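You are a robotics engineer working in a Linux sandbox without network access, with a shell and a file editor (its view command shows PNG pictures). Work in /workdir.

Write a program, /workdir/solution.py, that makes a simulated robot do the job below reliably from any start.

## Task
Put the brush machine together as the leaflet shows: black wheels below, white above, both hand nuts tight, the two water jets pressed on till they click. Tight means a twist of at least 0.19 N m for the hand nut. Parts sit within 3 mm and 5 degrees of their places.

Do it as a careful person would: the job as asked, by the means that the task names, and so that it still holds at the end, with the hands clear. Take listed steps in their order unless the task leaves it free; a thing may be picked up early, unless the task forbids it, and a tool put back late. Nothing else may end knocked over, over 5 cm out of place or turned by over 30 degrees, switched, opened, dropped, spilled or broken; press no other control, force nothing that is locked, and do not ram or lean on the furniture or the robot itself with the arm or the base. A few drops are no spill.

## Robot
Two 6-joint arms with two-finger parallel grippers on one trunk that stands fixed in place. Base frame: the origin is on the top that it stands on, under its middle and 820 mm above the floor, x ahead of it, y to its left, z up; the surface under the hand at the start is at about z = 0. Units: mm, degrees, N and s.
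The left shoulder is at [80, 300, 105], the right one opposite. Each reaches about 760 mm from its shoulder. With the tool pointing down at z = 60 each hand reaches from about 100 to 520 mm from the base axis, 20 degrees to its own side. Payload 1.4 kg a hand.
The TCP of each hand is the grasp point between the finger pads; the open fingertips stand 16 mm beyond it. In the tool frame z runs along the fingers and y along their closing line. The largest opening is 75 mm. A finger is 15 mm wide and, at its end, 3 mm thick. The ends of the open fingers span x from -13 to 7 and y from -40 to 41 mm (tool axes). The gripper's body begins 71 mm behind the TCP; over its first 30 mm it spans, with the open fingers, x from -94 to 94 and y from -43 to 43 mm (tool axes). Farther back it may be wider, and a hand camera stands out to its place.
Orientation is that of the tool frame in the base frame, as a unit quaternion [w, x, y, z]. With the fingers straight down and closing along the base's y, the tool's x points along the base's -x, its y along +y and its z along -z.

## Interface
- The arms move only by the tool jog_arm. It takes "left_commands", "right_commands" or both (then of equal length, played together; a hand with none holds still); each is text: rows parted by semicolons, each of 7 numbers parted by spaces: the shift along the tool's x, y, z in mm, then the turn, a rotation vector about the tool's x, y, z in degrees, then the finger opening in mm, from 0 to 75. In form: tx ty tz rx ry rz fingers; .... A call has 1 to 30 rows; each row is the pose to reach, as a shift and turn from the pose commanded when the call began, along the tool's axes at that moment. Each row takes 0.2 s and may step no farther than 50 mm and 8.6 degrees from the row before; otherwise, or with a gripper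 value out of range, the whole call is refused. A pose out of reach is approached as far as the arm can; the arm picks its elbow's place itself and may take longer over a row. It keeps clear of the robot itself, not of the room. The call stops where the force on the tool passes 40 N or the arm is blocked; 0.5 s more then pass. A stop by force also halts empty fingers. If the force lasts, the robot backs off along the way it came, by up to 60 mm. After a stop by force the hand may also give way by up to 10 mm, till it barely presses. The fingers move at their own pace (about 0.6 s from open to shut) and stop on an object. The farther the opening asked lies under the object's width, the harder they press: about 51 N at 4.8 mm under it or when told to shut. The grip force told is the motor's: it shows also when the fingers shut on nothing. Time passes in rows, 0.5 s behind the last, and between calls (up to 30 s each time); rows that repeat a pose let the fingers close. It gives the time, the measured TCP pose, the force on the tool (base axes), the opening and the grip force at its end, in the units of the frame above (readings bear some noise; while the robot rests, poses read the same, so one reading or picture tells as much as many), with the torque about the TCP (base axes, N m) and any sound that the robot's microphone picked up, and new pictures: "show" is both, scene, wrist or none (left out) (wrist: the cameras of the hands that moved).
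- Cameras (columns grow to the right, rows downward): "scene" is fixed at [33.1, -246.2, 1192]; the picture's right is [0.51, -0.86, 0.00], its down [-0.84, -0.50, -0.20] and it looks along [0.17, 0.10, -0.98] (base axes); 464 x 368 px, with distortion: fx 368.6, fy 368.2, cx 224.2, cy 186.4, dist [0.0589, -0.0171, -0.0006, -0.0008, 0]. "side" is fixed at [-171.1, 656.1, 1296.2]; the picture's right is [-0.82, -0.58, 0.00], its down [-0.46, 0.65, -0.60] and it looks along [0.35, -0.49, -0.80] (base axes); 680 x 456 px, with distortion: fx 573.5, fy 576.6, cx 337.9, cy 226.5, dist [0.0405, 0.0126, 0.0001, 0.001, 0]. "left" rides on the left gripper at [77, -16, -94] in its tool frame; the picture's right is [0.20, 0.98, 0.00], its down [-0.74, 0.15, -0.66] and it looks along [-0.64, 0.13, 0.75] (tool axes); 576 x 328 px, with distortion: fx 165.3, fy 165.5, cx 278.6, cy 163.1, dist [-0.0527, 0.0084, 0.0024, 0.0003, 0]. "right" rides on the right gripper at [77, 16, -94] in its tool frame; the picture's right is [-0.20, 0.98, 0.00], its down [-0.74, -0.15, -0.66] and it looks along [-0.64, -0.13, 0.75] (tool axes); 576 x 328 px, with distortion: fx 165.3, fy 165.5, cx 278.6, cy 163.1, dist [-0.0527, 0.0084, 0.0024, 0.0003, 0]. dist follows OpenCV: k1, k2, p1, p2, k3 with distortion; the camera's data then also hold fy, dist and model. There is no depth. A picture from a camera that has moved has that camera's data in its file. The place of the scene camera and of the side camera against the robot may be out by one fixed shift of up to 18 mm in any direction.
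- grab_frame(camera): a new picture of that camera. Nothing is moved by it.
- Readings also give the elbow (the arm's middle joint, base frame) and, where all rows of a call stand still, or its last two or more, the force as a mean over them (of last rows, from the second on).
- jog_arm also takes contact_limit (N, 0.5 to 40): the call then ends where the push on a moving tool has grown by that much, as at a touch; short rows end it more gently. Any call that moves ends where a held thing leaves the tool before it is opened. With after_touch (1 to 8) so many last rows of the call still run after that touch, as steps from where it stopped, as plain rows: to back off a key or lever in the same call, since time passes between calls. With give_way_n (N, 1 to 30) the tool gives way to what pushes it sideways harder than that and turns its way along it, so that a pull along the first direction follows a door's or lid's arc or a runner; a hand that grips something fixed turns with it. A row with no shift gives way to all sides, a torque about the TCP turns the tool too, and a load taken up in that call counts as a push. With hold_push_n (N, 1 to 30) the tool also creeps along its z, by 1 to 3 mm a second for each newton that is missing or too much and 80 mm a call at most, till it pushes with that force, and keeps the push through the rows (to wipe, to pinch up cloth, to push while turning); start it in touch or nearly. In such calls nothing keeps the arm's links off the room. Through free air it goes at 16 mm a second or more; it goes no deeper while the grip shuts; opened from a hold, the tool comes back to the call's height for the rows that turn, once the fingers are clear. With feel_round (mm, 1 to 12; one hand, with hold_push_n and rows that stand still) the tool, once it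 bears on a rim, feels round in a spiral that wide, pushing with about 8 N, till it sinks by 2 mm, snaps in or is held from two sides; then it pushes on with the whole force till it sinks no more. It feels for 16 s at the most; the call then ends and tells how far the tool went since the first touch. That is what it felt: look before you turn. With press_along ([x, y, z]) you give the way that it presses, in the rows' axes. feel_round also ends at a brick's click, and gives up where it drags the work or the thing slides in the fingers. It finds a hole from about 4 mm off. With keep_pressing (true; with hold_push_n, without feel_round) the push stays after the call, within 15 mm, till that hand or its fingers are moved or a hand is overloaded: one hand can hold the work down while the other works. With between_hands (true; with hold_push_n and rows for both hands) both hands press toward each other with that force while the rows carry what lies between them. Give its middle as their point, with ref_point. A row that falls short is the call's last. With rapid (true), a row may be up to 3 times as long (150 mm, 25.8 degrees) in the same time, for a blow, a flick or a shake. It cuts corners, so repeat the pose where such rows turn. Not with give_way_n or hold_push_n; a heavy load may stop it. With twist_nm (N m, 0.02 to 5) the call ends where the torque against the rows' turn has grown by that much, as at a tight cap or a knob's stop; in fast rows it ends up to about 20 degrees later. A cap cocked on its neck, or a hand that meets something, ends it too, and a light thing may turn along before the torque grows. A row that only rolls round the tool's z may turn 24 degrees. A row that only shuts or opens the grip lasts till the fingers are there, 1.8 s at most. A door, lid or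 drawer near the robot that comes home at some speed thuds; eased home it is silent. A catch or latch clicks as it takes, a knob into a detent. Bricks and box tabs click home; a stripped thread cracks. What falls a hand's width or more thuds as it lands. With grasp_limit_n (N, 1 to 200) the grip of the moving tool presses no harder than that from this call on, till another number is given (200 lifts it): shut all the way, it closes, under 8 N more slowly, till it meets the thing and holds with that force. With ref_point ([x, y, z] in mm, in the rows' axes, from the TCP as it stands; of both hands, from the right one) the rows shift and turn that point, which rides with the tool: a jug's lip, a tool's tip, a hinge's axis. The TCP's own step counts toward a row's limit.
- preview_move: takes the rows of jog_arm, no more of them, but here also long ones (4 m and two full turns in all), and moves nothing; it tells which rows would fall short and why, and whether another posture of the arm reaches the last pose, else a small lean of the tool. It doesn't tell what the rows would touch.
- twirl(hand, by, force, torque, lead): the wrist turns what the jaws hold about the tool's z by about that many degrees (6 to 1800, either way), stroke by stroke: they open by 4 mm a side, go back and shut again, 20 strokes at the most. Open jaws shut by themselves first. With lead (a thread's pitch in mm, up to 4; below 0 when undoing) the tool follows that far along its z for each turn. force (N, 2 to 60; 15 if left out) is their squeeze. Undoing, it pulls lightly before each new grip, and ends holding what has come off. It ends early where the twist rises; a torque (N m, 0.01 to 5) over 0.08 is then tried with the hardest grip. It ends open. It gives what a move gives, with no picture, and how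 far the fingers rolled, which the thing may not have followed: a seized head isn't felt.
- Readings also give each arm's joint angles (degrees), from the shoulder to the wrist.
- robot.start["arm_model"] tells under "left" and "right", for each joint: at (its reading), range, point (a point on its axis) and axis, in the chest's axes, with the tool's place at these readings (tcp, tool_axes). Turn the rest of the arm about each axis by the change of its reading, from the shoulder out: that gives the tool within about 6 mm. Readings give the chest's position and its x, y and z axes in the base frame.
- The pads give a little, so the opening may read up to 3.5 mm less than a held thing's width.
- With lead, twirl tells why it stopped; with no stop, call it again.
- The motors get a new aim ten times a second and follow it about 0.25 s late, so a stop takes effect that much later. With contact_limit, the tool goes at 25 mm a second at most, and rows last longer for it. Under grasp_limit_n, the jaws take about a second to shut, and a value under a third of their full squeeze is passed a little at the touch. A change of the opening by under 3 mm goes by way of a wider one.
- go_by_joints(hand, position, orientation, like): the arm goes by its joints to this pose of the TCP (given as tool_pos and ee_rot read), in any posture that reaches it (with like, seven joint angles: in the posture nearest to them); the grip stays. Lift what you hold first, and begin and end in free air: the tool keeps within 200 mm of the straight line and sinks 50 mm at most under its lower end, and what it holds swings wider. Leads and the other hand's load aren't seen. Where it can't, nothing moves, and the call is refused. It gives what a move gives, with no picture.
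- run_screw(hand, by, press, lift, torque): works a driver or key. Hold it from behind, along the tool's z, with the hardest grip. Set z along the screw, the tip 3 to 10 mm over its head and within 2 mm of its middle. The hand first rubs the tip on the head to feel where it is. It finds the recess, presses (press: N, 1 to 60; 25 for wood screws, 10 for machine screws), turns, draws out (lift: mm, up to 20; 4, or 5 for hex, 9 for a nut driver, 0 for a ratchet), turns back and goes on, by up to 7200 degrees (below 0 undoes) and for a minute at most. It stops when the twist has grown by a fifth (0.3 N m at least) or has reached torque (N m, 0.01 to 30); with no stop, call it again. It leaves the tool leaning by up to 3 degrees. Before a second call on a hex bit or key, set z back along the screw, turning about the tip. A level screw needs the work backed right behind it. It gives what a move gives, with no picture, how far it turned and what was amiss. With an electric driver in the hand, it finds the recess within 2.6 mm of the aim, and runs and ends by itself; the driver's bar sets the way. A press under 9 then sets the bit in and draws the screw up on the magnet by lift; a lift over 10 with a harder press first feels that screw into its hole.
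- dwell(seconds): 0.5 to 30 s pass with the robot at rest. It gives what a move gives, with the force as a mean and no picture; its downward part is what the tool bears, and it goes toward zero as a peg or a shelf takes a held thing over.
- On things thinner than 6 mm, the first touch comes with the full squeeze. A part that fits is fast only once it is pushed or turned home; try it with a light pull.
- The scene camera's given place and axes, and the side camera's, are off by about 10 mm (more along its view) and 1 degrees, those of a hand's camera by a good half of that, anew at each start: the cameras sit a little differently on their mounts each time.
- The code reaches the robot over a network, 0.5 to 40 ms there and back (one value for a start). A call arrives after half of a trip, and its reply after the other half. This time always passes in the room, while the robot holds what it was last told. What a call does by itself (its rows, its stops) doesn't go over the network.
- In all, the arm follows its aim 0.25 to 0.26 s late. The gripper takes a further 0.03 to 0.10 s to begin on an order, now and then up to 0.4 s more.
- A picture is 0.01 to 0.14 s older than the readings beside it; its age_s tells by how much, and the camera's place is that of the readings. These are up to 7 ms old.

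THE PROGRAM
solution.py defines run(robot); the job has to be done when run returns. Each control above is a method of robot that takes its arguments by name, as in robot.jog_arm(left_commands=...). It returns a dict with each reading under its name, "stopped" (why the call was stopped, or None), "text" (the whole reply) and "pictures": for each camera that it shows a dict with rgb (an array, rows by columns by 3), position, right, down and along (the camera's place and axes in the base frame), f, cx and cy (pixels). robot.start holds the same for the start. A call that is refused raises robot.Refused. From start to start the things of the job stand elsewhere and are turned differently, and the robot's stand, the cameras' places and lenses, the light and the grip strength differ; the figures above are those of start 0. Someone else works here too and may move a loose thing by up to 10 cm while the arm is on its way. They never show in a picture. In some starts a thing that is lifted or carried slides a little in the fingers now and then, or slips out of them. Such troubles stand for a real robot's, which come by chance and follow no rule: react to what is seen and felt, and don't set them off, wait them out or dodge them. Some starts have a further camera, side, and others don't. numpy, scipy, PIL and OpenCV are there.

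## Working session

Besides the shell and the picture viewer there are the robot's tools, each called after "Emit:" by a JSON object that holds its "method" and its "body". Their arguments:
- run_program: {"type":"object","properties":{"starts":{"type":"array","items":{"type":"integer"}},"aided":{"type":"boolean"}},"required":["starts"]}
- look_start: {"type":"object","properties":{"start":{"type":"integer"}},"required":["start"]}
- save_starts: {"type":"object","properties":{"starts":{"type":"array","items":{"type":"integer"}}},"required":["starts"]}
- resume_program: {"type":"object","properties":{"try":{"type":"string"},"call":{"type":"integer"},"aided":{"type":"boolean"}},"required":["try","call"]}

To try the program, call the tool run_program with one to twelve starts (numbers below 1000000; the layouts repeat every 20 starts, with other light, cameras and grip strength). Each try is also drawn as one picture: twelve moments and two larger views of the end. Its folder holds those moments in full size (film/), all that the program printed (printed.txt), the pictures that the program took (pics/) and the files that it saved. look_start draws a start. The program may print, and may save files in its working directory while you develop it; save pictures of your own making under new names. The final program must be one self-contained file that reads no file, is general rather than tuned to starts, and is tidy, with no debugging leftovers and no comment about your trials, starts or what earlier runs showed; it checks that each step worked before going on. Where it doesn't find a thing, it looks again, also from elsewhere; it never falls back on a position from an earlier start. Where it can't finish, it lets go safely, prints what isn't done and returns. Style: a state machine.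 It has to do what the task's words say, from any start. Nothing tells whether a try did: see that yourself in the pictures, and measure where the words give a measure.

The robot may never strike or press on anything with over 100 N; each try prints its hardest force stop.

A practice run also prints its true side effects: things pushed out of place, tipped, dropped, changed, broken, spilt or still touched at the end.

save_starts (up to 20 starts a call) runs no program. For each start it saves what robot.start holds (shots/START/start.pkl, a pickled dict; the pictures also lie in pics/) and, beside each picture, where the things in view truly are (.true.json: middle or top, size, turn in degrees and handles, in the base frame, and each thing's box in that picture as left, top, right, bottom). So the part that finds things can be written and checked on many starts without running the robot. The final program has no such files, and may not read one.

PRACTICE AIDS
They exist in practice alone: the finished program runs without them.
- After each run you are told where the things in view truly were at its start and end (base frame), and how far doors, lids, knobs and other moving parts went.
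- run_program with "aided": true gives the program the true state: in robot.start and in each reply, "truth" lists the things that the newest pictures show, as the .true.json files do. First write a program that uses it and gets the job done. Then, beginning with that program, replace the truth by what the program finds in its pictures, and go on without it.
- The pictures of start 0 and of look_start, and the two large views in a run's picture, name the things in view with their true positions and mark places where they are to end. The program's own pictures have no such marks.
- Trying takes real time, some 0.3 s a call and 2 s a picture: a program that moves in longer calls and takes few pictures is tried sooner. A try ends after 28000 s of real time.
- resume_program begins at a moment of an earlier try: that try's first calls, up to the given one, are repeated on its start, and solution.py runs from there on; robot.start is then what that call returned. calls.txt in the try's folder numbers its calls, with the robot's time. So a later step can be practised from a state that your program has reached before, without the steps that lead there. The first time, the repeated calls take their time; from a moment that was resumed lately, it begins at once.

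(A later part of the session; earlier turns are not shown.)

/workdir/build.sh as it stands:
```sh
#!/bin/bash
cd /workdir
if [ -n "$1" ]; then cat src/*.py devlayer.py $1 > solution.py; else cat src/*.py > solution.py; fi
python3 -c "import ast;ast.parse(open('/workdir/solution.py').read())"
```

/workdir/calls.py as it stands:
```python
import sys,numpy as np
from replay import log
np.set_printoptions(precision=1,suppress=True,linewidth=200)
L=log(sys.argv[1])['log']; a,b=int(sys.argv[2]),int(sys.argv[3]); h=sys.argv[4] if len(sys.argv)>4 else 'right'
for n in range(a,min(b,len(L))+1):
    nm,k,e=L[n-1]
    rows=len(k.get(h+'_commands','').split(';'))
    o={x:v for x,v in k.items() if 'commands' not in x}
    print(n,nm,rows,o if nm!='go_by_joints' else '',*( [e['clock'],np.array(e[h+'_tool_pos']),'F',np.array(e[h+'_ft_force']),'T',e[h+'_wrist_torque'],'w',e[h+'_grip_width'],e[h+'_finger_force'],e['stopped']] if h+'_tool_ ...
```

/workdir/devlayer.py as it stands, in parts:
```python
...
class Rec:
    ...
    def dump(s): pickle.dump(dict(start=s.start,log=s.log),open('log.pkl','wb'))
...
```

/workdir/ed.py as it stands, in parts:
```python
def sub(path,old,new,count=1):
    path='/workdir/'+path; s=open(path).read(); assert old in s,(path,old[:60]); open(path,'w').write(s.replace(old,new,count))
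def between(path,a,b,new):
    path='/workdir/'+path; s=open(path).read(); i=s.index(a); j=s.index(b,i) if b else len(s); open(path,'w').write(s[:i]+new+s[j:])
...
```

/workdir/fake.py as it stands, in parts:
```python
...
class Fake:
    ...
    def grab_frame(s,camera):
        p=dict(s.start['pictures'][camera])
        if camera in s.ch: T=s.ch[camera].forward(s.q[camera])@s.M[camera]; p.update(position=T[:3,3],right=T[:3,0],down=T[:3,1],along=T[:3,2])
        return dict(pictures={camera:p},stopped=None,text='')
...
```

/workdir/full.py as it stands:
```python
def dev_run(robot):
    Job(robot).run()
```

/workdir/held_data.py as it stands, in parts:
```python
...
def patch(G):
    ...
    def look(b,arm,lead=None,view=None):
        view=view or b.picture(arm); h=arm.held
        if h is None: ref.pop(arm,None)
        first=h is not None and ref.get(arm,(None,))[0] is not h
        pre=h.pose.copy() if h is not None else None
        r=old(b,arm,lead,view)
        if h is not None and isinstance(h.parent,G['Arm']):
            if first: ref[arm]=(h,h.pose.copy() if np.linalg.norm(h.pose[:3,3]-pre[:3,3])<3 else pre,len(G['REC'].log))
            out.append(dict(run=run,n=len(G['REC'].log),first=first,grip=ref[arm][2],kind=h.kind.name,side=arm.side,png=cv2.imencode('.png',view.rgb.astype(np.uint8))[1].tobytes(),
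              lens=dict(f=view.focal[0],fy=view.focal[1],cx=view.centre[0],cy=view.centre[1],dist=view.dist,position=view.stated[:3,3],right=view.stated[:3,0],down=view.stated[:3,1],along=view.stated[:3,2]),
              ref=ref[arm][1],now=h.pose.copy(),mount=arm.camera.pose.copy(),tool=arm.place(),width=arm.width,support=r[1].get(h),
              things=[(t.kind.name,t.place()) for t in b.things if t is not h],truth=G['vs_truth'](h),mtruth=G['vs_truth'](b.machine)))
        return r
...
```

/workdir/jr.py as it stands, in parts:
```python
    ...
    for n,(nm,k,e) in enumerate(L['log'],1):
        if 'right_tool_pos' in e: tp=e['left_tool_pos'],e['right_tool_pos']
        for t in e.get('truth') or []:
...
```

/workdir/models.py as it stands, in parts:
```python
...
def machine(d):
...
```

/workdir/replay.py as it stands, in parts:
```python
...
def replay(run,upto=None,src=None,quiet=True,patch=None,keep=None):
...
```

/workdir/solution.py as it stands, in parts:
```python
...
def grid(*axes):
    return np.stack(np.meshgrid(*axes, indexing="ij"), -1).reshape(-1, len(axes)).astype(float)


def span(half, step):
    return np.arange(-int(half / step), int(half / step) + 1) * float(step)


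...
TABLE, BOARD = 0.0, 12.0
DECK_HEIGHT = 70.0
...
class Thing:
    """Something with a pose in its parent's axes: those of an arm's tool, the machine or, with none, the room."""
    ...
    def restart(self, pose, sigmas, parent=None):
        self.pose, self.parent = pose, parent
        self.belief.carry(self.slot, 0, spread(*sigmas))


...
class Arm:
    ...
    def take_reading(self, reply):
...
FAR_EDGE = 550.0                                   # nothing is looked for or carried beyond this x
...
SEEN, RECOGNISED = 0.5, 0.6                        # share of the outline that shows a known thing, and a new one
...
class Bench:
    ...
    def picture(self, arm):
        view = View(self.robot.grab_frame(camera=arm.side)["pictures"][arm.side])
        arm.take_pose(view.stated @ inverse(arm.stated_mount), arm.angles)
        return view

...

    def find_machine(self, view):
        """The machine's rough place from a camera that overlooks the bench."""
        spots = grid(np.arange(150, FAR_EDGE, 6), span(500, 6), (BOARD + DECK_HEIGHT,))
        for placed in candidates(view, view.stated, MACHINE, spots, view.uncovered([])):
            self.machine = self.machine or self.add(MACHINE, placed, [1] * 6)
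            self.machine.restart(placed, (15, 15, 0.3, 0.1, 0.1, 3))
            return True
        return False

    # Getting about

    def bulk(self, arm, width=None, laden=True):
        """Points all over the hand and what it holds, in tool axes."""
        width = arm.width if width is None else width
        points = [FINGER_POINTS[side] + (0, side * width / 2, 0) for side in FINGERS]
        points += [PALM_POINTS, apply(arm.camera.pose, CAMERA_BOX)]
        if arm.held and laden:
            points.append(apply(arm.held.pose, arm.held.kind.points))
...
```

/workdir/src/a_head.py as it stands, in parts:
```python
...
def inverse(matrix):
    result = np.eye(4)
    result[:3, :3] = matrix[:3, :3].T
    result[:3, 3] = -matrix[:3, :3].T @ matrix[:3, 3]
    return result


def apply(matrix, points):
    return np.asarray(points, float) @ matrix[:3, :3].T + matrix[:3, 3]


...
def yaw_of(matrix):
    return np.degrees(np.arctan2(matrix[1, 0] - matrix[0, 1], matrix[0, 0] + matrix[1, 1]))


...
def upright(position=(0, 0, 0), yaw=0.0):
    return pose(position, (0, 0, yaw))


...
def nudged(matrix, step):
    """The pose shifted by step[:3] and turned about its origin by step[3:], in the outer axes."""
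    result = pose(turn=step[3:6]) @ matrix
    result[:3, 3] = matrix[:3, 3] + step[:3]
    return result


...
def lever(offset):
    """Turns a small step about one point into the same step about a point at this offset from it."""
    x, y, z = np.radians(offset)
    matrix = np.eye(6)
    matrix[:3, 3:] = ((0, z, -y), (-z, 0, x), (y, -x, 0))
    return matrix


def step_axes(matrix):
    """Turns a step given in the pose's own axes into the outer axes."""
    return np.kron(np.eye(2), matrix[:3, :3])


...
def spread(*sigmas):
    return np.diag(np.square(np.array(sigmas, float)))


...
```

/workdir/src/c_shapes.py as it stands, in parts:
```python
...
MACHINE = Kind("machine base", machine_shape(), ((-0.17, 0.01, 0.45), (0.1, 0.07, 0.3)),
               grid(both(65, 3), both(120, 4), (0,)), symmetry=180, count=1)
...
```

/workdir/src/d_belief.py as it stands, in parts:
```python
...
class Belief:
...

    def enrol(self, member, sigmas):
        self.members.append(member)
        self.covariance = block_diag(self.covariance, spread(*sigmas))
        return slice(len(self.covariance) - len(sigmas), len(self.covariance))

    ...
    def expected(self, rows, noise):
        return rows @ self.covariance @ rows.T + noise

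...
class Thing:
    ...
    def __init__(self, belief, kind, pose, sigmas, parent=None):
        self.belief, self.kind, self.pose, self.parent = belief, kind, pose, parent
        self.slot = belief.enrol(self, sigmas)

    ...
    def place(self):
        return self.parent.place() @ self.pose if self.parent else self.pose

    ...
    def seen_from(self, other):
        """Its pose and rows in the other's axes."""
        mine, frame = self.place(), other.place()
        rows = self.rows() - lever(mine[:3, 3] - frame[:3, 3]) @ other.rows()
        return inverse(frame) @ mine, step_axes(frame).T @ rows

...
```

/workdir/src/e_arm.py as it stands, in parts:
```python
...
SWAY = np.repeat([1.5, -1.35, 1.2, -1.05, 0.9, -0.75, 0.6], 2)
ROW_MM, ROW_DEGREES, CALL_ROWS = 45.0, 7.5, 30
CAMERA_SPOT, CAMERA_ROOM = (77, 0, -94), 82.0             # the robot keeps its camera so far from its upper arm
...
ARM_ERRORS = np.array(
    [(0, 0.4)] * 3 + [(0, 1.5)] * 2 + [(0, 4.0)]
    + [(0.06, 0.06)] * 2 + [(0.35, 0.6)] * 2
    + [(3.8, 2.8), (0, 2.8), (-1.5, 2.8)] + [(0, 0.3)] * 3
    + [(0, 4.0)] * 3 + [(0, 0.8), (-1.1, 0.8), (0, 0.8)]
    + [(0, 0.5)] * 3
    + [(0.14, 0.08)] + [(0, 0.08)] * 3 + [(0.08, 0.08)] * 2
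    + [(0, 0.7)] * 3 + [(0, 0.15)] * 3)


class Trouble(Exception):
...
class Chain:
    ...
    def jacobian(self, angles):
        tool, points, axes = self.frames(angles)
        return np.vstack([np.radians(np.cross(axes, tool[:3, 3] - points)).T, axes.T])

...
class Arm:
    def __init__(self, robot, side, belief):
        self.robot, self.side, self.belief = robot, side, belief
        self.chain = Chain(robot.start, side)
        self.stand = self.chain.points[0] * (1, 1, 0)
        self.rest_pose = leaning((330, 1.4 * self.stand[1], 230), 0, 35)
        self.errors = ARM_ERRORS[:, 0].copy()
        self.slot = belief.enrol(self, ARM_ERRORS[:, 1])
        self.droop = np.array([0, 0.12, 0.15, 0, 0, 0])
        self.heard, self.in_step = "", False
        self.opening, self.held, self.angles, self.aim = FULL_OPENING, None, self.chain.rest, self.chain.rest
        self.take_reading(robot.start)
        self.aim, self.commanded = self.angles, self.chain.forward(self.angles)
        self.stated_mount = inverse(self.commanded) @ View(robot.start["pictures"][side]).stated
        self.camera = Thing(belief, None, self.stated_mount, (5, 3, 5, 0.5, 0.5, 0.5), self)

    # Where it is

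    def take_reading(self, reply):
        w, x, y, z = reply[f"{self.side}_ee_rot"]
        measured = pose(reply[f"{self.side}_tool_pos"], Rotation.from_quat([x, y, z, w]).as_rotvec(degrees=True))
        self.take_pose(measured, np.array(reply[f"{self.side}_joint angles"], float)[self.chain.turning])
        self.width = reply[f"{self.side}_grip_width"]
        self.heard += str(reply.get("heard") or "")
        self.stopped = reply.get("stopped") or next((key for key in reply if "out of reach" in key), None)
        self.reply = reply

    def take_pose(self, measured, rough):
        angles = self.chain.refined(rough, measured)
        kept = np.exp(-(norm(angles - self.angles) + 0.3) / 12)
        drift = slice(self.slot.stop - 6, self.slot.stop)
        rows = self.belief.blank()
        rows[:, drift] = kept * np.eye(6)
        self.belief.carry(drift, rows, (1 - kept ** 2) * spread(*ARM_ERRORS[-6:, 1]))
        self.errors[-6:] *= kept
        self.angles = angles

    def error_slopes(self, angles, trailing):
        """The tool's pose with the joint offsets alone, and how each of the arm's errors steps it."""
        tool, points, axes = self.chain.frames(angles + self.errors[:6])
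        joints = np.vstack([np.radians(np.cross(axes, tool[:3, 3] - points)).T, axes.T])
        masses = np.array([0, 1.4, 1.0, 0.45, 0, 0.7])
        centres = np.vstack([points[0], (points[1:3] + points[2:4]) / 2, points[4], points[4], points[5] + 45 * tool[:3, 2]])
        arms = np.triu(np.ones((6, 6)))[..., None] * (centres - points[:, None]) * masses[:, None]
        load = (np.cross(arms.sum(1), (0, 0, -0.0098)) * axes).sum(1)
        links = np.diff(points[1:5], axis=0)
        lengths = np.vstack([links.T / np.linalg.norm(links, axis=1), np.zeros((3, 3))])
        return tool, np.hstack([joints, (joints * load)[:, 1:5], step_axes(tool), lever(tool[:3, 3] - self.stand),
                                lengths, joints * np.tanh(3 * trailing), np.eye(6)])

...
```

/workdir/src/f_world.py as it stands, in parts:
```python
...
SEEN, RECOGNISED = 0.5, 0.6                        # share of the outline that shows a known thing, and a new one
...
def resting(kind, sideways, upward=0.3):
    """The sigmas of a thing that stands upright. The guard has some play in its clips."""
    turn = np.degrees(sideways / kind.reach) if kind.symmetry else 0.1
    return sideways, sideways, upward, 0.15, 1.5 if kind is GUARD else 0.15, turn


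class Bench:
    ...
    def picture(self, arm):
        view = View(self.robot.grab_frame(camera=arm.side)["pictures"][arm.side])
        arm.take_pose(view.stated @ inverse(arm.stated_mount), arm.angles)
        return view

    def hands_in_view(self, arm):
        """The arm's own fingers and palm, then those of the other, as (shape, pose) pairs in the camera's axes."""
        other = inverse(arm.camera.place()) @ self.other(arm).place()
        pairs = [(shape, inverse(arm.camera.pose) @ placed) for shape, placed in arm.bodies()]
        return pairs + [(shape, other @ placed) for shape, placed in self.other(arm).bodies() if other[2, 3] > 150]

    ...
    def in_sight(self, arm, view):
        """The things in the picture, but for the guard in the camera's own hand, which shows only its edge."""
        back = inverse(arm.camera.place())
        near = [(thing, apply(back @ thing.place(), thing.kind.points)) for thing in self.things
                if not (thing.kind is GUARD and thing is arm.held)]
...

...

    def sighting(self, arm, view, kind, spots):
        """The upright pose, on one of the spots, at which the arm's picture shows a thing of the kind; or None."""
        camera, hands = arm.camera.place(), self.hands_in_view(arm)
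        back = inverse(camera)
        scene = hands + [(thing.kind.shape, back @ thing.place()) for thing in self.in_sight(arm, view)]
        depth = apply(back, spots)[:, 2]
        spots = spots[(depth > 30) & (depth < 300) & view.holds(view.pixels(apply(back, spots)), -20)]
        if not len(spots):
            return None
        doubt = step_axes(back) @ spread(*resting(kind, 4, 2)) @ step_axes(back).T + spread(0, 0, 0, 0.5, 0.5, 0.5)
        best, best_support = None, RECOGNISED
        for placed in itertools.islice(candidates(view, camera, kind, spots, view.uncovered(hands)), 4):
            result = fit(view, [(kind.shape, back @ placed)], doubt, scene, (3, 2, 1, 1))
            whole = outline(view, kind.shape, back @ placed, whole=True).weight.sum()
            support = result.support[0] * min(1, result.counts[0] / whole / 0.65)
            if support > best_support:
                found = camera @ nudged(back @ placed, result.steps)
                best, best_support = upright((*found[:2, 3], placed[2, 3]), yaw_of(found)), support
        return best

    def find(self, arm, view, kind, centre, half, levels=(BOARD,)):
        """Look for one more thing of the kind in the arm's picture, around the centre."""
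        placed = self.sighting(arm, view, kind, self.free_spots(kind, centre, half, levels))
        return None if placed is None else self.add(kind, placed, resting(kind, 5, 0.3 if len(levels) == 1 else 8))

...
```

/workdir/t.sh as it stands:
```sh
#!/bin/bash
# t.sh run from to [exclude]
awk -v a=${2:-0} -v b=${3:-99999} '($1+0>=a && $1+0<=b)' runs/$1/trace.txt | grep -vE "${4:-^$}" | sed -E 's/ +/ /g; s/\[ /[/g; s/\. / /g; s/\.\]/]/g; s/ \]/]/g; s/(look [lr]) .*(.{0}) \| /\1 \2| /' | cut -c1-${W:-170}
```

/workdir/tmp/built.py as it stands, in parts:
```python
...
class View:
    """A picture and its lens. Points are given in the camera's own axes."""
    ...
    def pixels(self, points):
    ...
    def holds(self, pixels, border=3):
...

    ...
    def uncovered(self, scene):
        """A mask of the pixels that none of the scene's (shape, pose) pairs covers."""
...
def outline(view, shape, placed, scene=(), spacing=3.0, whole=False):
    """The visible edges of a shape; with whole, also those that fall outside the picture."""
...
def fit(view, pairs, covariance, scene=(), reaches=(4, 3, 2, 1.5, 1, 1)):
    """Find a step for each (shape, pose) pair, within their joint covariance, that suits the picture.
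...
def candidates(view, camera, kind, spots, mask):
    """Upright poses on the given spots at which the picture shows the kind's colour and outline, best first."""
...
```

```bash
cd /workdir && for s in 20 21 23 24 25 28 29 30 34 41; do grep -B1 -A14 "TROUBLE.*\(not where\|not between\|not on its\)" runs/010_start$s/trace.txt | grep -E "TROUBLE|find .*\[|plan" | sed -E 's/ +/ /g; s/\[ /[/g' | cut -c1-110 | sed "s/^/$s: /"; done
```

```text
20: 762 1659 TROUBLE pick: the splash guard is not where it was
20: 768 1673 find splash guard [516.2 -463.1 12. ] [-2.8 2.9 -0.5] y0.3
20: 768 1673 plan splgua right direct True at [516.2 -463.1 11. ] head 90 pitch 37 q [-13. 45. 54. 70. 128. -104.]
21: 273 586 TROUBLE pick: the black wheel is not where it was
21: 288 624 find black wheel [223.7 45.2 12. ] [-1.3 -7.8 11.9]
21: 288 624 plan blawhe right direct True at [224.4 47.1 8.6] head 60 pitch 38 q [66. 5. 122. 17. 96. -2.]
21: 291 634 TROUBLE pick: the black wheel is not where it was
21: 306 672 find black wheel [222.3 44.3 12. ] [-2.7 -8.7 11.9]
21: 306 672 plan blawhe right direct True at [223.1 45.7 9.9] head 60 pitch 38 q [66. 5. 122. 17. 96. -2.]
21: 309 682 TROUBLE pick: the black wheel is not where it was
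21: 324 721 find black wheel [223.7 43.4 12. ] [-1.3 -9.6 11.9]
21: 324 721 plan blawhe right direct True at [224.1 45.3 9.4] head 60 pitch 38 q [66. 5. 122. 17. 96. -2.]
23: 525 1120 TROUBLE pick: the clamp disc is not where it was
23: 531 1127 find clamp disc [335.7 -376.6 12. ] [4.7 0.4 -0.5]
23: 531 1127 plan cladis right direct True at [334.8 -376.1 14.1] head 0 pitch 32 q [-20. -10. 138. 23. 80. -10.]
23: 698 1498 TROUBLE pick: the hand nut is not where it was
23: 704 1505 find hand nut [343. -516.3 12. ] [6. -0.3 0. ] y-1.9
23: 704 1505 plan hannut right direct True at [343.5 -516.7 11.5] head -31 pitch 40 q [-39. -0. 133. 9. 86. 0.]
24: 223 498 TROUBLE pick: the water jet is not between the fingers
24: 229 509 find water jet [252.8 263.8 0. ] [7.8 -2.2 -12. ]
24: 229 509 plan watjet right direct True at [252. 263.9 -0.8] head 75 pitch 34 q [71. 58. 45. 41. 87. 1.]
25: 268 567 TROUBLE pick: the black wheel is not where it was
25: 283 605 find black wheel [227.2 45.4 12. ] [1.2 -6.6 11.9]
25: 283 605 plan blawhe right direct True at [227.7 47. 10.7] head 60 pitch 38 q [63. 4. 123. 19. 93. 1.]
28: 269 565 TROUBLE pick: the black wheel is not where it was
28: 279 581 find black wheel [302.5 38.9 12. ] [-2.5 -15.1 11.9]
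28: 279 581 plan blawhe right direct True at [303.3 40.5 9.3] head 60 pitch 38 q [53. 12. 114. 18. 85. -2.]
30: 257 546 TROUBLE pick: the black wheel is not where it was
30: 266 557 find black wheel [224.5 40.8 12. ] [-1.5 -12.2 11.9]
30: 266 557 plan blawhe right direct True at [225.2 42. 9.6] head 60 pitch 38 q [64. 3. 124. 16. 90. 1.]
30: 270 571 TROUBLE pick: the black wheel is not where it was
30: 276 580 find black wheel [224.4 42.3 12. ] [-1.6 -10.7 11.9]
30: 276 580 plan blawhe right direct True at [225. 43.8 9.4] head 60 pitch 38 q [64. 4. 124. 16. 90. 1.]
41: 259 533 TROUBLE pick: the black wheel is not where it was
41: 274 571 find black wheel [224.2 45.8 12. ] [-0.8 -7.2 11.9]
41: 274 571 plan blawhe right direct True at [225. 47.5 9.3] head 60 pitch 38 q [66. 5. 122. 17. 96. -2.]
41: 277 580 TROUBLE pick: the black wheel is not where it was
41: 292 619 find black wheel [223.3 43.9 12. ] [-1.7 -9.1 11.9]
41: 292 619 plan blawhe right direct True at [224.3 46.1 10.4] head 60 pitch 38 q [66. 5. 122. 17. 96. -2.]
41: 658 1403 TROUBLE verify: the hand nut is not on its seat
41: 665 1411 plan hannut right direct True at [273.6 -475.3 12. ] head -30 pitch 36 q [-40. -18. 146. 19. 86. -15.
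```

```bash
cd /workdir && for s in 21 30; do grep -B3 "TROUBLE.*black wheel is not" runs/010_start$s/trace.txt | grep look | cut -c1-150; done; for s in 20 22 23 24 29 34; do grep -A6 "plan blawhe right" runs/010_start$s/trace.txt | grep look | head -2 | cut -c1-130; done; timeout 500 python3 replay.py 010_start21 273,288,291,327 "scale=2,crop=(100,60,460,328),cols=2"
```

```text
273 586   look r macbas:0.85 blawhe:0.49 blawhe:1.00 sparin:0.90 splpan:0.81 | blawhe[-0.3  0.2  0.5] macbas[ 4.4  2.8 -0.2] y0.2
291 634   look r macbas:0.81 blawhe:0.68 sparin:0.92 splpan:0.47 blawhe:0.45 | blawhe[-1.  -1.   1.2] macbas[ 4.2  2.6 -0.2] y0.2
309 682   look r macbas:0.79 blawhe:0.70 sparin:0.92 splpan:0.38 blawhe:0.47 | blawhe[-1.1 -1.2  1.1] macbas[ 4.1  2.3 -0.2] y0.2
257 546   look r macbas:0.83 blawhe:0.42 blawhe:0.25 splpan:0.70 | blawhe[ 1.8 -3.3 -0.5] macbas[ 3.9 -2.5 -0.2] y-0.3
270 571   look r macbas:0.79 blawhe:0.53 splpan:0.22 blawhe:0.49 | blawhe[-1.3 -6.   1.7] macbas[ 3.7 -2.8 -0.2] y-0.3
255 536   look r macbas:0.78 blawhe:0.52 blawhe:0.95 sparin:0.87 sparin:0.82 splpan:0.85 | blawhe[-8.6  2.4 -0.5] macbas[-5.   3.6
258 539   look r macbas:0.94 blawhe:0.58 sparin:0.83 sparin:0.85 splpan:0.89 | macbas[-5.   3.6 -0.1] y0.3
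252 527   look r macbas:0.43 blawhe:0.51 blawhe:0.13 sparin:0.69 splpan:0.94 | blawhe[15.3 -0.9  1.3] macbas[21.5  2.5 -0.1] y0.4
255 530   look r macbas:0.19 blawhe:0.40 sparin:0.52 splpan:0.75 | macbas[21.5  2.5 -0.1] y0.4
203 410   look r blawhe:0.87 blawhe:0.92 sparin:0.96 sparin:0.82 | blawhe[-0.7  0.8 -0.4]
206 412   look r blawhe:0.86 blawhe:0.66 sparin:0.97 sparin:0.92 | 
320 719   look r macbas:0.37 blawhe:0.61 sparin:0.74 sparin:0.77 splpan:0.84 | blawhe[-2.7 -4.7 -0.4] macbas[-3.9 -3.6  0.1] y-0.5
323 722   look r macbas:0.23 blawhe:0.56 sparin:0.64 sparin:0.78 | macbas[-3.9 -3.6  0.1] y-0.5
240 501   look r blawhe:0.87 sparin:0.94 sparin:0.84 | blawhe[ 4.1 -2.9 -0.2]
243 504   look r blawhe:0.91 sparin:0.85 sparin:0.88 | 
346 716   look r blawhe:0.87 sparin:0.87 sparin:0.94 | blawhe[ 4.6 -3.  -0.4]
349 719   look r blawhe:0.91 sparin:0.94 sparin:0.87 | 
```

View /workdir/tmp/v.png

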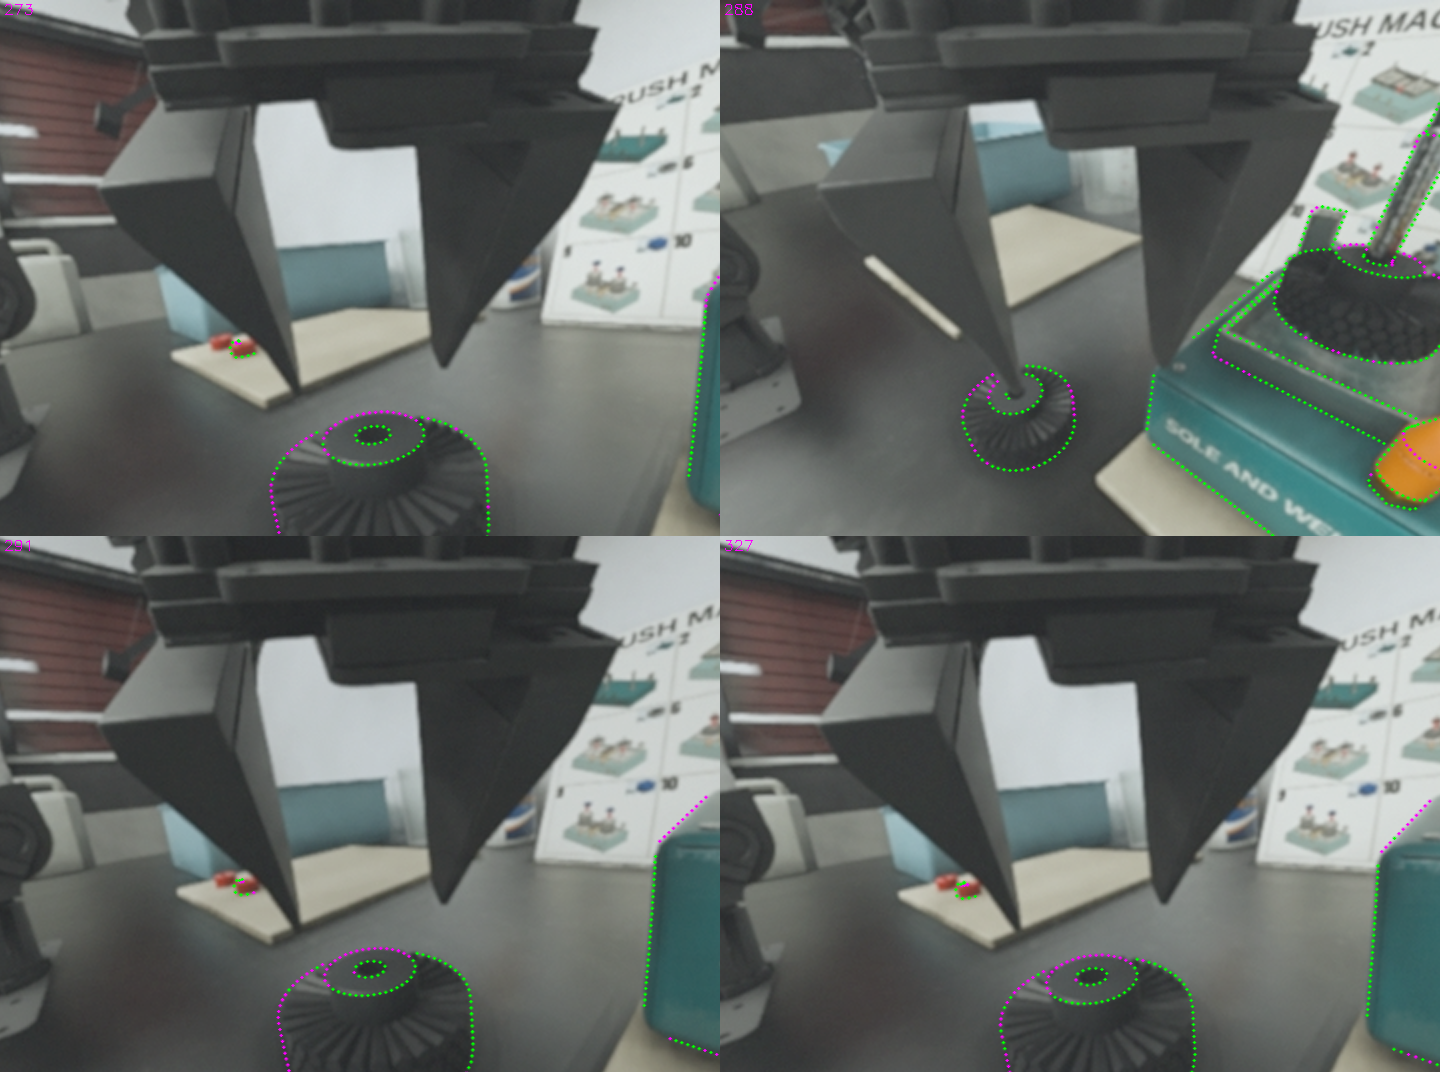

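```bash
cd /workdir && cat > dump_looks.py <<'E'
"""dump_looks.py run...: tmp/looks_RUN.pkl with each look's state, things and supports."""
import sys
from replay import *
def one(run):
    out=[]; state=['']
    def patch(G):
        old=G['Bench'].look
        def look(b,arm,lead=None,view=None):
            r=old(b,arm,lead,view); v=r[0]; rec=G['REC']
            things=b.in_sight(arm,v); st=[l.split()[3] for l in G['LINES'] if ' > ' in l][-1]
            out.append(dict(n=len(rec.log),side=arm.side,state=st,camera=arm.camera.place(),hands=[p for _,p in b.hands_in_view(arm)],
              things=[dict(name=t.kind.name,T=t.seen_from(arm.camera)[0],place=t.place(),held=isinstance(t.parent,G['Arm']),on=t.parent is b.machine,lead=t is lead,support=r[1].get(t),vs=G['vs_truth'](t)) for t in things],machine=G['vs_truth'](b.machine)))
            return r
        G['Bench'].look=look
    replay(run,keep=[],patch=patch)
    pickle.dump(out,open('/workdir/tmp/looks_%s.pkl'%run,'wb'))
for run in sys.argv[1:]: one(run)
E
(OMP_NUM_THREADS=1 timeout 1500 python3 dump_looks.py 010_start{20,21,22,23,24,25} > tmp/d1.txt 2>&1 &) ; (OMP_NUM_THREADS=1 timeout 1500 python3 dump_looks.py 010_start{28,29,30,34,41} > tmp/d2.txt 2>&1 &) ; W=170 ./t.sh 010_start41 648 666 "settle" | head -40;  W=170 ./t.sh 010_start23 519 531 "settle" | head -20; W=170 ./t.sh 010_start24 216 226 "settle" | head -20
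```

```text
648 1388 look r | hannut[5.1 2.8 -0.4] y-2.1 macbas[5.4 2.8 -0.2] y0.2
649 1389 fingers 0 F[-6.3 0.2 -0.1] w38.2
650 1394 !! stopped in row 17 (right hand): the torque grew by the amount asked; the commanded pose is now the measured one {}
650 1394 swing 90>-25 at 42.2 h 0.3 tw 0.00 F[-0.1 0.3 -0.7] w38.2 T[354 -92 205] y5.0 t0
651 1396 swing 42>41 at 42.4 h 0.3 tw 0.16 F[-6.3 -2.2 -0.2] w38.2 T[354 -92 205] y5.0 t0
652 1397 swing 41>39 at 42.1 h 0.3 tw 0.54 F[0.3 -1.8 1.9] w38.2 T[354 -92 205] y5.0 t0
653 1398 swing 39>38 at 42.0 h 0.3 tw 0.93 F[3.5 -2.4 3.7] w38.2 T[354 -92 205] y5.0 t0
655 1400 fingers 55.0 F[-4.8 -1.9 -4.6] w55.5
657 1403 > verify
658 1403 look r | macbas[5.4 2.8 -0.2] y0.2
658 1403 TROUBLE verify: the hand nut is not on its seat
658 1403 > recover
660 1405 fingers 51.0 F[0.1 0.3 0.5] w51.6
662 1408 > choose
662 1408 > search
664 1411 look r | macbas[5.4 2.8 -0.2] y0.2
664 1411 > verify
665 1411 look r | macbas[5.4 2.8 -0.2] y0.2
665 1411 > choose
665 1411 plan hannut right direct True at [273.6 -475.3 12] head -30 pitch 36 q [-40 -18 146 19 86 -15]
665 1411 > pick
520 1107 > verify
521 1107 look r | macbas[3.7 1.5 -0.1] y0.5
521 1107 > choose
521 1107 plan cladis right direct True at [340.6 -380.4 1.5] head 0 pitch 32 q [-20 -7 139 19 80 -11]
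521 1107 > pick
525 1120 look r | cladis[17 -2.1 -10.7] macbas[3.7 1.5 -0.1] y0.5
525 1120 TROUBLE pick: the clamp disc is not where it was
525 1120 > recover
527 1122 fingers 62.0 F[0.7 0.5 0] w61.9
529 1124 > choose
529 1124 > search
531 1127 look r | macbas[3.7 1.5 -0.1] y0.5
531 1127 find clamp disc [335.7 -376.6 12] [4.7 0.4 -0.5]
531 1127 look r | macbas[3.8 1.4 -0.1] y0.5
531 1127 > choose
531 1127 plan cladis right direct True at [334.8 -376.1 14.1] head 0 pitch 32 q [-20 -10 138 23 80 -10]
531 1127 > pick
219 494 look l | watjet[-1.7 -0.9 0.1]
223 498 look l | 
223 498 TROUBLE pick: the water jet is not between the fingers
223 498 > recover
225 500 fingers 34.0 F[1.4 0.1 0.2] w34.2
```

```bash
cd /workdir && W=150 ./t.sh 010_start24 212 245 "> " | head -40; python3 calls.py 010_start24 219 224 left "water" | cut -c1-220
```

```text
212 473 fingers 34.0 F[1.6 0 -1.7] w33.9
215 476 look r | macbas[-4.4 -3.9 0] y-0.4
215 476 plan watjet left direct True at [243 265 12.1] head -75 pitch 34 q [-8 -20 144 52 55 -85]
218 494 settle [-1.5 -0.2 -1.8 0.2 0.6 -0.2] droop [1.1 -1.2 -0.3 0.1 1.7 -0.4]
219 494 look l | watjet[-1.7 -0.9 0.1]
223 498 look l | 
223 498 TROUBLE pick: the water jet is not between the fingers
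225 500 fingers 34.0 F[1.4 0.1 0.2] w34.2
229 509 look l | macbas[-4.4 -3.9 0] y-0.4
229 509 find water jet [252.8 263.8 0] [7.8 -2.2 -12]
229 509 look l | macbas[-4.4 -4 0] y-0.4
229 509 plan watjet right direct True at [252 263.9 -0.8] head 75 pitch 34 q [71 58 45 41 87 1]
234 529 settle [-0.9 -0.5 1.1 -0.1 0.1 0] droop [1.2 -1.9 -2.6 3.5 1.1 1]
235 529 look r | watjet[-0.8 -0.4 -0.6]
239 533 look r | 
242 545 settle [0 -0.5 0.7 -0.1 -0 -0] droop [0.2 -1.9 2.3 0.8 0.9 -0.2]
243 546 fingers 0 F[-2.4 -5.2 0.7] w16.8
244 546 look r | watjet[-1.4 -1.1 -0.2]
219 grab_frame 1 {'camera': 'left'} ('water je', [245.0, 266.0, 27.0], -90.0, 0) ('water je', [278.0, -135.0, 105.0], -131.0, 0)
220 jog_arm 4 {} 495.1 [246.6 267.5  59.2] F [-0.5  1.9  1.9] T [0.09, 0.05, -0.02] w 34.2 0.0 None ('water je', [245.0, 266.0, 27.0], -90.0, 0) ('water je', [278.0, -135.0, 105.0], -131.0, 0)
221 jog_arm 4 {} 496.4 [247.5 267.8  46.7] F [ 0.  -0.5  2.4] T [0.11, 0.1, 0.07] w 34.2 0.0 None ('water je', [245.0, 266.0, 27.0], -90.0, 0) ('water je', [278.0, -135.0, 105.0], -131.0, 0)
222 jog_arm 4 {} 497.8 [246.6 267.   31.9] F [0.7 1.5 2.3] T [0.09, 0.12, 0.07] w 34.2 0.1 None ('water je', [245.0, 266.0, 27.0], -90.0, 0) ('water je', [278.0, -135.0, 105.0], -131.0, 0)
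223 grab_frame 1 {'camera': 'left'} ('water je', [245.0, 266.0, 27.0], -90.0, 0) ('water je', [278.0, -135.0, 105.0], -131.0, 0)
224 go_by_joints 1  498.7 [246.9 267.2  32. ] F [1.4 1.  0.1] T [0.02, -0.02, -0.02] w 34.2 0.0 None ('water je', [245.0, 266.0, 27.0], -90.0, 0) ('water je', [278.0, -135.0, 105.0], -131.0, 0)
```

```bash
cd /workdir && grep -E "^(219|223) " runs/010_start24/trace.txt | cut -c1-200; timeout 500 python3 replay.py 010_start24 219,223 "raw=1,scale=3,crop=(150,90,420,328),cols=2"
```

```text
219 494   look l watjet:0.71 blawhe:0.89 blawhe:0.78 sparin:0.95 | watjet[-1.7 -0.9  0.1]
223 498   look l watjet:0.23 blawhe:0.79 blawhe:0.73 sparin:0.99 | 
223 498 TROUBLE pick: the water jet is not between the fingers
223 498 > recover
```

View /workdir/tmp/v.png

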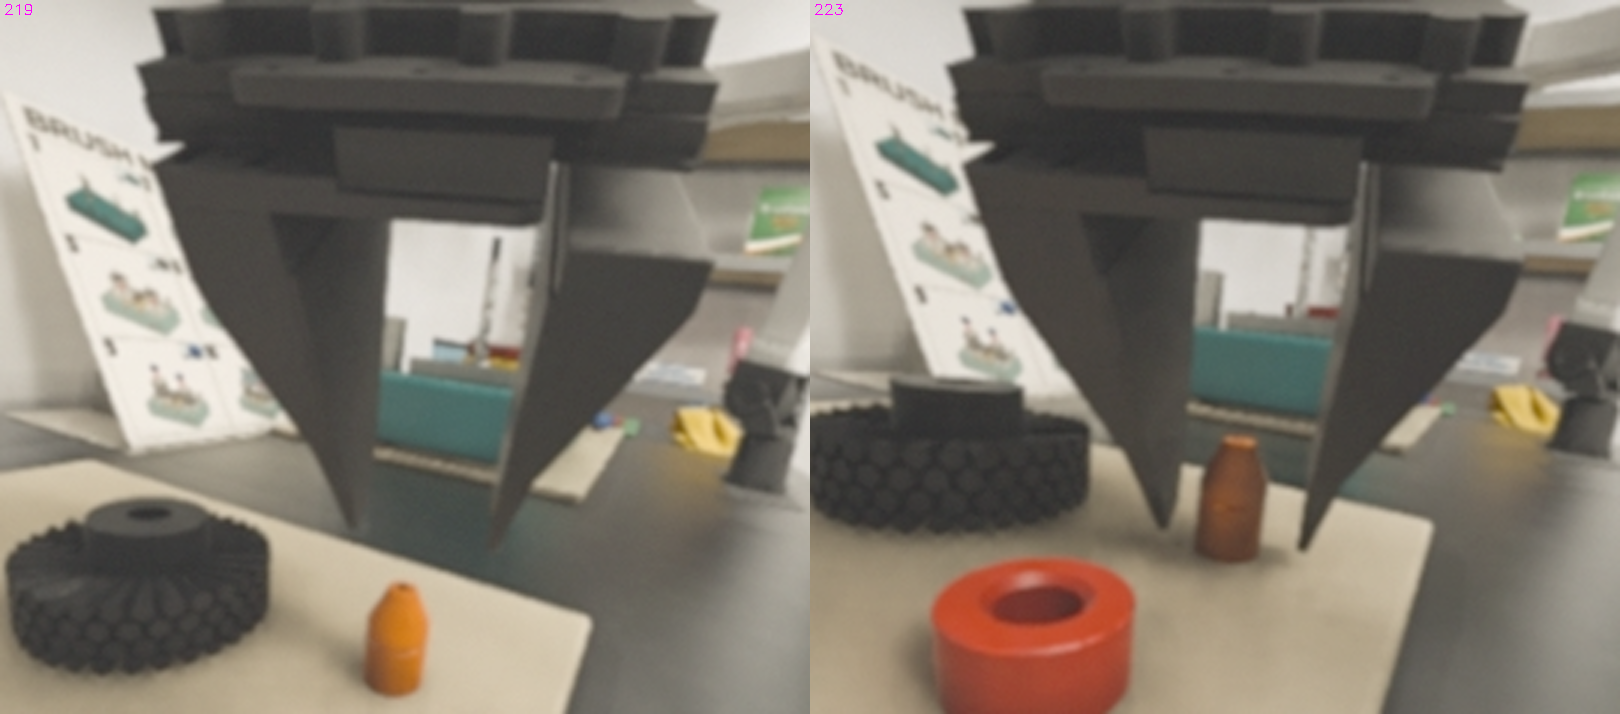

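```bash
cd /workdir && sleep 420; ls -la tmp/looks_*; cat tmp/d1.txt tmp/d2.txt
```

```text
-rw-r--r-- 1 agent agent 827806 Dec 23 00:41 tmp/looks_010_start20.pkl
-rw-r--r-- 1 agent agent 909006 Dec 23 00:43 tmp/looks_010_start21.pkl
-rw-r--r-- 1 agent agent 854596 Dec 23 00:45 tmp/looks_010_start22.pkl
-rw-r--r-- 1 agent agent 903667 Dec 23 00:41 tmp/looks_010_start28.pkl
-rw-r--r-- 1 agent agent 808324 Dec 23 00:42 tmp/looks_010_start29.pkl
-rw-r--r-- 1 agent agent 811947 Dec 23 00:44 tmp/looks_010_start30.pkl
```

```bash
cd /workdir && cat ed.py | head -30 && python3 - <<'E'
from ed import *
# arm prior
sub(A,"[(0, 0.4)] * 3 + [(0, 1.5)] * 2 + [(0, 4.0)]","[(0, 0.4)] * 3 + [(0, 3.0)] * 2 + [(0, 4.0)]")
sub(A,"""    + [(0, 0.7)] * 3 + [(0, 0.15)] * 3)
""","""    + [(0, 0.7)] * 3 + [(0, 0.15)] * 3)
OFFSETS, STAND, DRIFT = slice(0, 6), slice(16, 19), slice(-6, None)
""")
sub(A,"""        self.slot = belief.enrol(self, ARM_ERRORS[:, 1])
""","""        self.slot = belief.enrol(self, self.first_doubt())
""")
sub(A,"""    # Where it is

""","""    # Where it is

    def first_doubt(self):
        \"\"\"The covariance of the errors. The joint offsets turn the hand, but hardly shift it in front of the shoulder.\"\"\"
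        mix = np.diag(ARM_ERRORS[:, 1])
        mix[STAND, OFFSETS] = -self.chain.jacobian(AHEAD)[:3] * ARM_ERRORS[OFFSETS, 1]
        return mix @ mix.T

""")
sub(A,"""ROW_MM, ROW_DEGREES""","""AHEAD = np.array([0, 25, 76, 79, 90, 0])                  # joint angles with the tool pointing down in front of the shoulder
ROW_MM, ROW_DEGREES""")
sub(A,"spread(*ARM_ERRORS[-6:, 1]))\n        self.errors[-6:] *= kept","spread(*ARM_ERRORS[DRIFT, 1]))\n        self.errors[DRIFT] *= kept")
sub(A,"angles + self.errors[:6])","angles + self.errors[OFFSETS])")
sub(B,"""    def enrol(self, member, sigmas):
        self.members.append(member)
        self.covariance = block_diag(self.covariance, spread(*sigmas))
        return slice(len(self.covariance) - len(sigmas), len(self.covariance))""","""    def enrol(self, member, covariance):
        self.members.append(member)
        self.covariance = block_diag(self.covariance, covariance)
        return slice(len(self.covariance) - len(covariance), len(self.covariance))""")
sub(B,"belief.enrol(self, sigmas)","belief.enrol(self, spread(*sigmas))")
# sound heard with a picture
sub(W,"""        view = View(self.robot.grab_frame(camera=arm.side)["pictures"][arm.side])
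""","""        reply = self.robot.grab_frame(camera=arm.side)
        view = View(reply["pictures"][arm.side])
        arm.listen(reply)
""")
sub(A,"""        self.heard += str(reply.get("heard") or "")
""","""        self.listen(reply)
""")
sub(A,"""    def take_pose(""","""    def listen(self, reply):
        self.heard += str(reply.get("heard") or "")

    def take_pose(""")
# machine by the hand cameras
between(W,"    def sighting(","    def find(","""    def sighting(self, arm, view, kind, spots):
        \"\"\"The upright pose, on one of the spots, at which the arm's picture shows a thing of the kind; or None.\"\"\"
        camera, hands = arm.camera.place(), self.hands_in_view(arm)
        back = inverse(camera)
        scene = hands + [(thing.kind.shape, back @ thing.place()) for thing in self.in_sight(arm, view)]
        depth = apply(back, spots)[:, 2]
        spots = spots[(depth > 30) & (depth < max(300, 2.5 * kind.reach)) & view.holds(view.pixels(apply(back, spots)), -20)]
        if not len(spots):
            return None
        best, best_support = None, RECOGNISED
        for placed in itertools.islice(candidates(view, camera, kind, spots, view.uncovered(hands)), 4):
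            rows = lever(placed[:3, 3] - camera[:3, 3]) @ arm.camera.rows()
            doubt = step_axes(back) @ self.belief.expected(rows, spread(*resting(kind, 3, 2))) @ step_axes(back).T
            result = fit(view, [(kind.shape, back @ placed)], doubt, scene, (6, 5, 4, 3, 2, 1, 1) if kind is MACHINE else (3, 2, 1, 1))
            whole = outline(view, kind.shape, back @ placed, whole=True).weight.sum()
            support = result.support[0] * min(1, result.counts[0] / whole / 0.65)
            if support > best_support:
                found = camera @ nudged(back @ placed, result.steps)
                best, best_support = upright((*found[:2, 3], placed[2, 3]), yaw_of(found)), support
        return best

""")
E
grep -n "def between" -A8 ed.py; ls tmp/looks*
```

```text
def sub(path,old,new,count=1):
    path='/workdir/'+path; s=open(path).read(); assert old in s,(path,old[:60]); open(path,'w').write(s.replace(old,new,count))
def between(path,a,b,new):
    path='/workdir/'+path; s=open(path).read(); i=s.index(a); j=s.index(b,i) if b else len(s); open(path,'w').write(s[:i]+new+s[j:])
V,C,B,A,W,P,H,J='src/b_vision.py','src/c_shapes.py','src/d_belief.py','src/e_arm.py','src/f_world.py','src/g_plan.py','src/h_hand.py','src/i_job.py'
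3:def between(path,a,b,new):
4-    path='/workdir/'+path; s=open(path).read(); i=s.index(a); j=s.index(b,i) if b else len(s); open(path,'w').write(s[:i]+new+s[j:])
5-V,C,B,A,W,P,H,J='src/b_vision.py','src/c_shapes.py','src/d_belief.py','src/e_arm.py','src/f_world.py','src/g_plan.py','src/h_hand.py','src/i_job.py'
tmp/looks_010_start20.pkl
tmp/looks_010_start21.pkl
tmp/looks_010_start22.pkl
tmp/looks_010_start23.pkl
tmp/looks_010_start28.pkl
tmp/looks_010_start29.pkl
tmp/looks_010_start30.pkl
tmp/looks_010_start34.pkl
```

```bash
cd /workdir && python3 - <<'E'
from ed import *
between(W,"    def find_machine(","    # Getting about","""    def find_machine(self, arm, view):
        \"\"\"Look for the machine base anywhere in the arm's picture.\"\"\"
        if self.machine in self.things:
            self.things.remove(self.machine)
        placed = self.sighting(arm, view, MACHINE, grid(np.arange(150, FAR_EDGE, 7), span(500, 7), (BOARD + DECK_HEIGHT,)))
        if placed is None:
            return False
        self.machine = self.machine or Thing(self.belief, MACHINE, placed, [1] * 6)
        self.machine.restart(placed, (20, 20, 0.3, 0.1, 0.1, 3))
        self.things.append(self.machine)
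        return self.look(arm, self.machine, view)[1].get(self.machine, 0) > SEEN

""")
E
./build.sh full.py && cat > mt.py <<'E'
import sys,time
from replay import *
np.set_printoptions(precision=1,suppress=True,linewidth=200)
def test(run):
    def patch(G):
        def locate(j):
            b=j.bench; R=G['REC']._r; L=R.L; a=b.right
            ns=[n for n in range(R.n,len(L)) if L[n][0]=='grab_frame' and L[n][1]['camera']=='right'][:4]
            print(run,file=sys.stderr,end=' ')
            for k,n in enumerate(ns):
                m=max(i for i in range(n) if 'right_tool_pos' in L[i][2]); a.take_reading(L[m][2]); a.aim=a.angles; R.n=n
                v=b.picture(a); t=time.time()
                if k==0:
                    ok=b.find_machine(a,v); print(ok,'%.1fs'%(time.time()-t),a.place()[:3,3],file=sys.stderr,end=' ')
                    if not ok: break
                s=b.look(a,b.machine,v)[1].get(b.machine,0)
                print('%.2f'%s,G['vs_truth'](b.machine) if k in(0,3) else '',file=sys.stderr,end=' ')
            print(a.errors[3:6],file=sys.stderr); raise Done
        G['Job'].locate=locate
    replay(run,src='/workdir/solution.py',patch=patch,keep=[])
for run in sys.argv[1:]: test(run)
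E
timeout 560 python3 mt.py 010_start{20,21,22,23,24,25,27,28,29,30,34,41} 009_start{1,2,4,5,9,10} 2>&1 | sed 's/  */ /g'
```

```text
010_start20 True 2.7s [ 247.2 -140.6 248.3] 0.92 [-2.9 -8.4 -0.5] y-2.5 0.91 0.89 0.88 [-3.6 -3.9 -0.5] y0.1 [ 0.4 -1.9 -2.9]
010_start21 True 1.9s [ 245.4 -185.9 254.7] 0.88 [-5.5 -1.9 -0.5] y4.5 0.87 0.88 0.87 [-5.8 -3. -0.5] y1.2 [-2.6 -3.2 6.1]
010_start22 True 3.2s [ 246.3 -163.2 261.7] 0.87 [-11.5 -15.8 -0.5] y-3.8 0.91 0.93 0.94 [-7.4 -5. -0.5] y-0.1 [-8.1 0.3 -2.3]
010_start23 True 2.3s [ 258. -153.7 252.9] 0.92 [ -5. -12.8 -0.5] y-5.9 0.91 0.92 0.90 [-2.9 -4.3 -0.5] y-0.4 [-2.1 -0.3 -6.5]
010_start24 True 2.6s [ 260.4 -170.9 249.7] 0.90 [-0.2 -5.1 -0.5] y-3.7 0.88 0.93 0.89 [-2. -3.8 -0.5] y-0.5 [ 0.9 -0.6 -3.8]
010_start25 True 2.1s [ 269.5 -163.7 256.5] 0.89 [-6.7 -6.8 -0.5] y1.3 0.91 0.92 0.92 [-5.4 -3.1 -0.5] y0.4 [-5. -0.9 2.7]
010_start27 False 1.8s [ 327.2 -420.8 228.4] [-0. 0. -0.]
010_start28 True 1.7s [ 270. -232.5 253.4] 0.89 [-0.6 -4.9 -0.5] y-2.6 0.91 0.95 0.94 [-1.5 -2.1 -0.5] y-0.0 [-1.7 -0.1 -3.1]
010_start29 True 2.0s [ 276.6 -141.8 246.3] 0.93 [ 1.7 -3. -0.5] y-0.5 0.90 0.91 0.88 [-2.3 -4.9 -0.5] y0.2 [ 3.4 -3. -0.5]
010_start30 True 2.6s [ 250.5 -174.4 254.3] 0.90 [-4.1 3.6 -0.5] y2.6 0.89 0.86 0.89 [-3.6 -1.3 -0.5] y-0.1 [-2.1 1.7 2.8]
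010_start34 True 2.9s [ 268.3 -166.1 253. ] 0.87 [-4.6 -1.3 -0.5] y-0.4 0.90 0.83 0.83 [-4. -2.7 -0.5] y-0.2 [-1.4 0.7 -0.3]
010_start41 True 2.0s [ 255.6 -168.6 254. ] 0.90 [-6. -2.6 -0.5] y4.1 0.90 0.89 0.90 [-5.8 -3.9 -0.5] y1.1 [-2.6 -3.2 6.3]
009_start1 True 3.0s [ 261.5 -133.2 255.5] 0.92 [-2.9 -1.6 -0.5] y4.4 0.88 0.91 0.84 [-6.2 -3. -0.5] y1.4 [-2.7 -3.1 6.5]
009_start2 False 1.8s [ 257.7 -144.5 251.6] [ 0. -0. 0.]
009_start4 True 2.1s [ 283.3 -176.2 249.8] 0.89 [ 0.6 -3.8 -0.5] y-3.7 0.90 0.90 0.88 [-2.2 -3.3 -0.5] y-0.6 [ 0.9 -0.5 -3.8]
009_start5 True 3.2s [ 250.7 -180.2 261.6] 0.89 [-7.2 -5.8 -0.5] y1.2 0.88 0.89 0.89 [-6.1 -3. -0.5] y0.5 [-5.2 -0.8 2.3]
009_start9 True 1.8s [ 259.9 -204.6 245.8] 0.92 [ 3.4 -6. -0.5] y-1.5 0.90 0.90 0.88 [-2.6 -5.1 -0.5] y0.4 [ 3.4 -3. -0.4]
009_start10 True 3.0s [ 240.1 -180. 254.5] 0.92 [-4.3 3. -0.5] y2.5 0.91 0.89 0.86 [-2.3 -1.1 -0.5] y-0.1 [-1.9 1.8 2.9]
```

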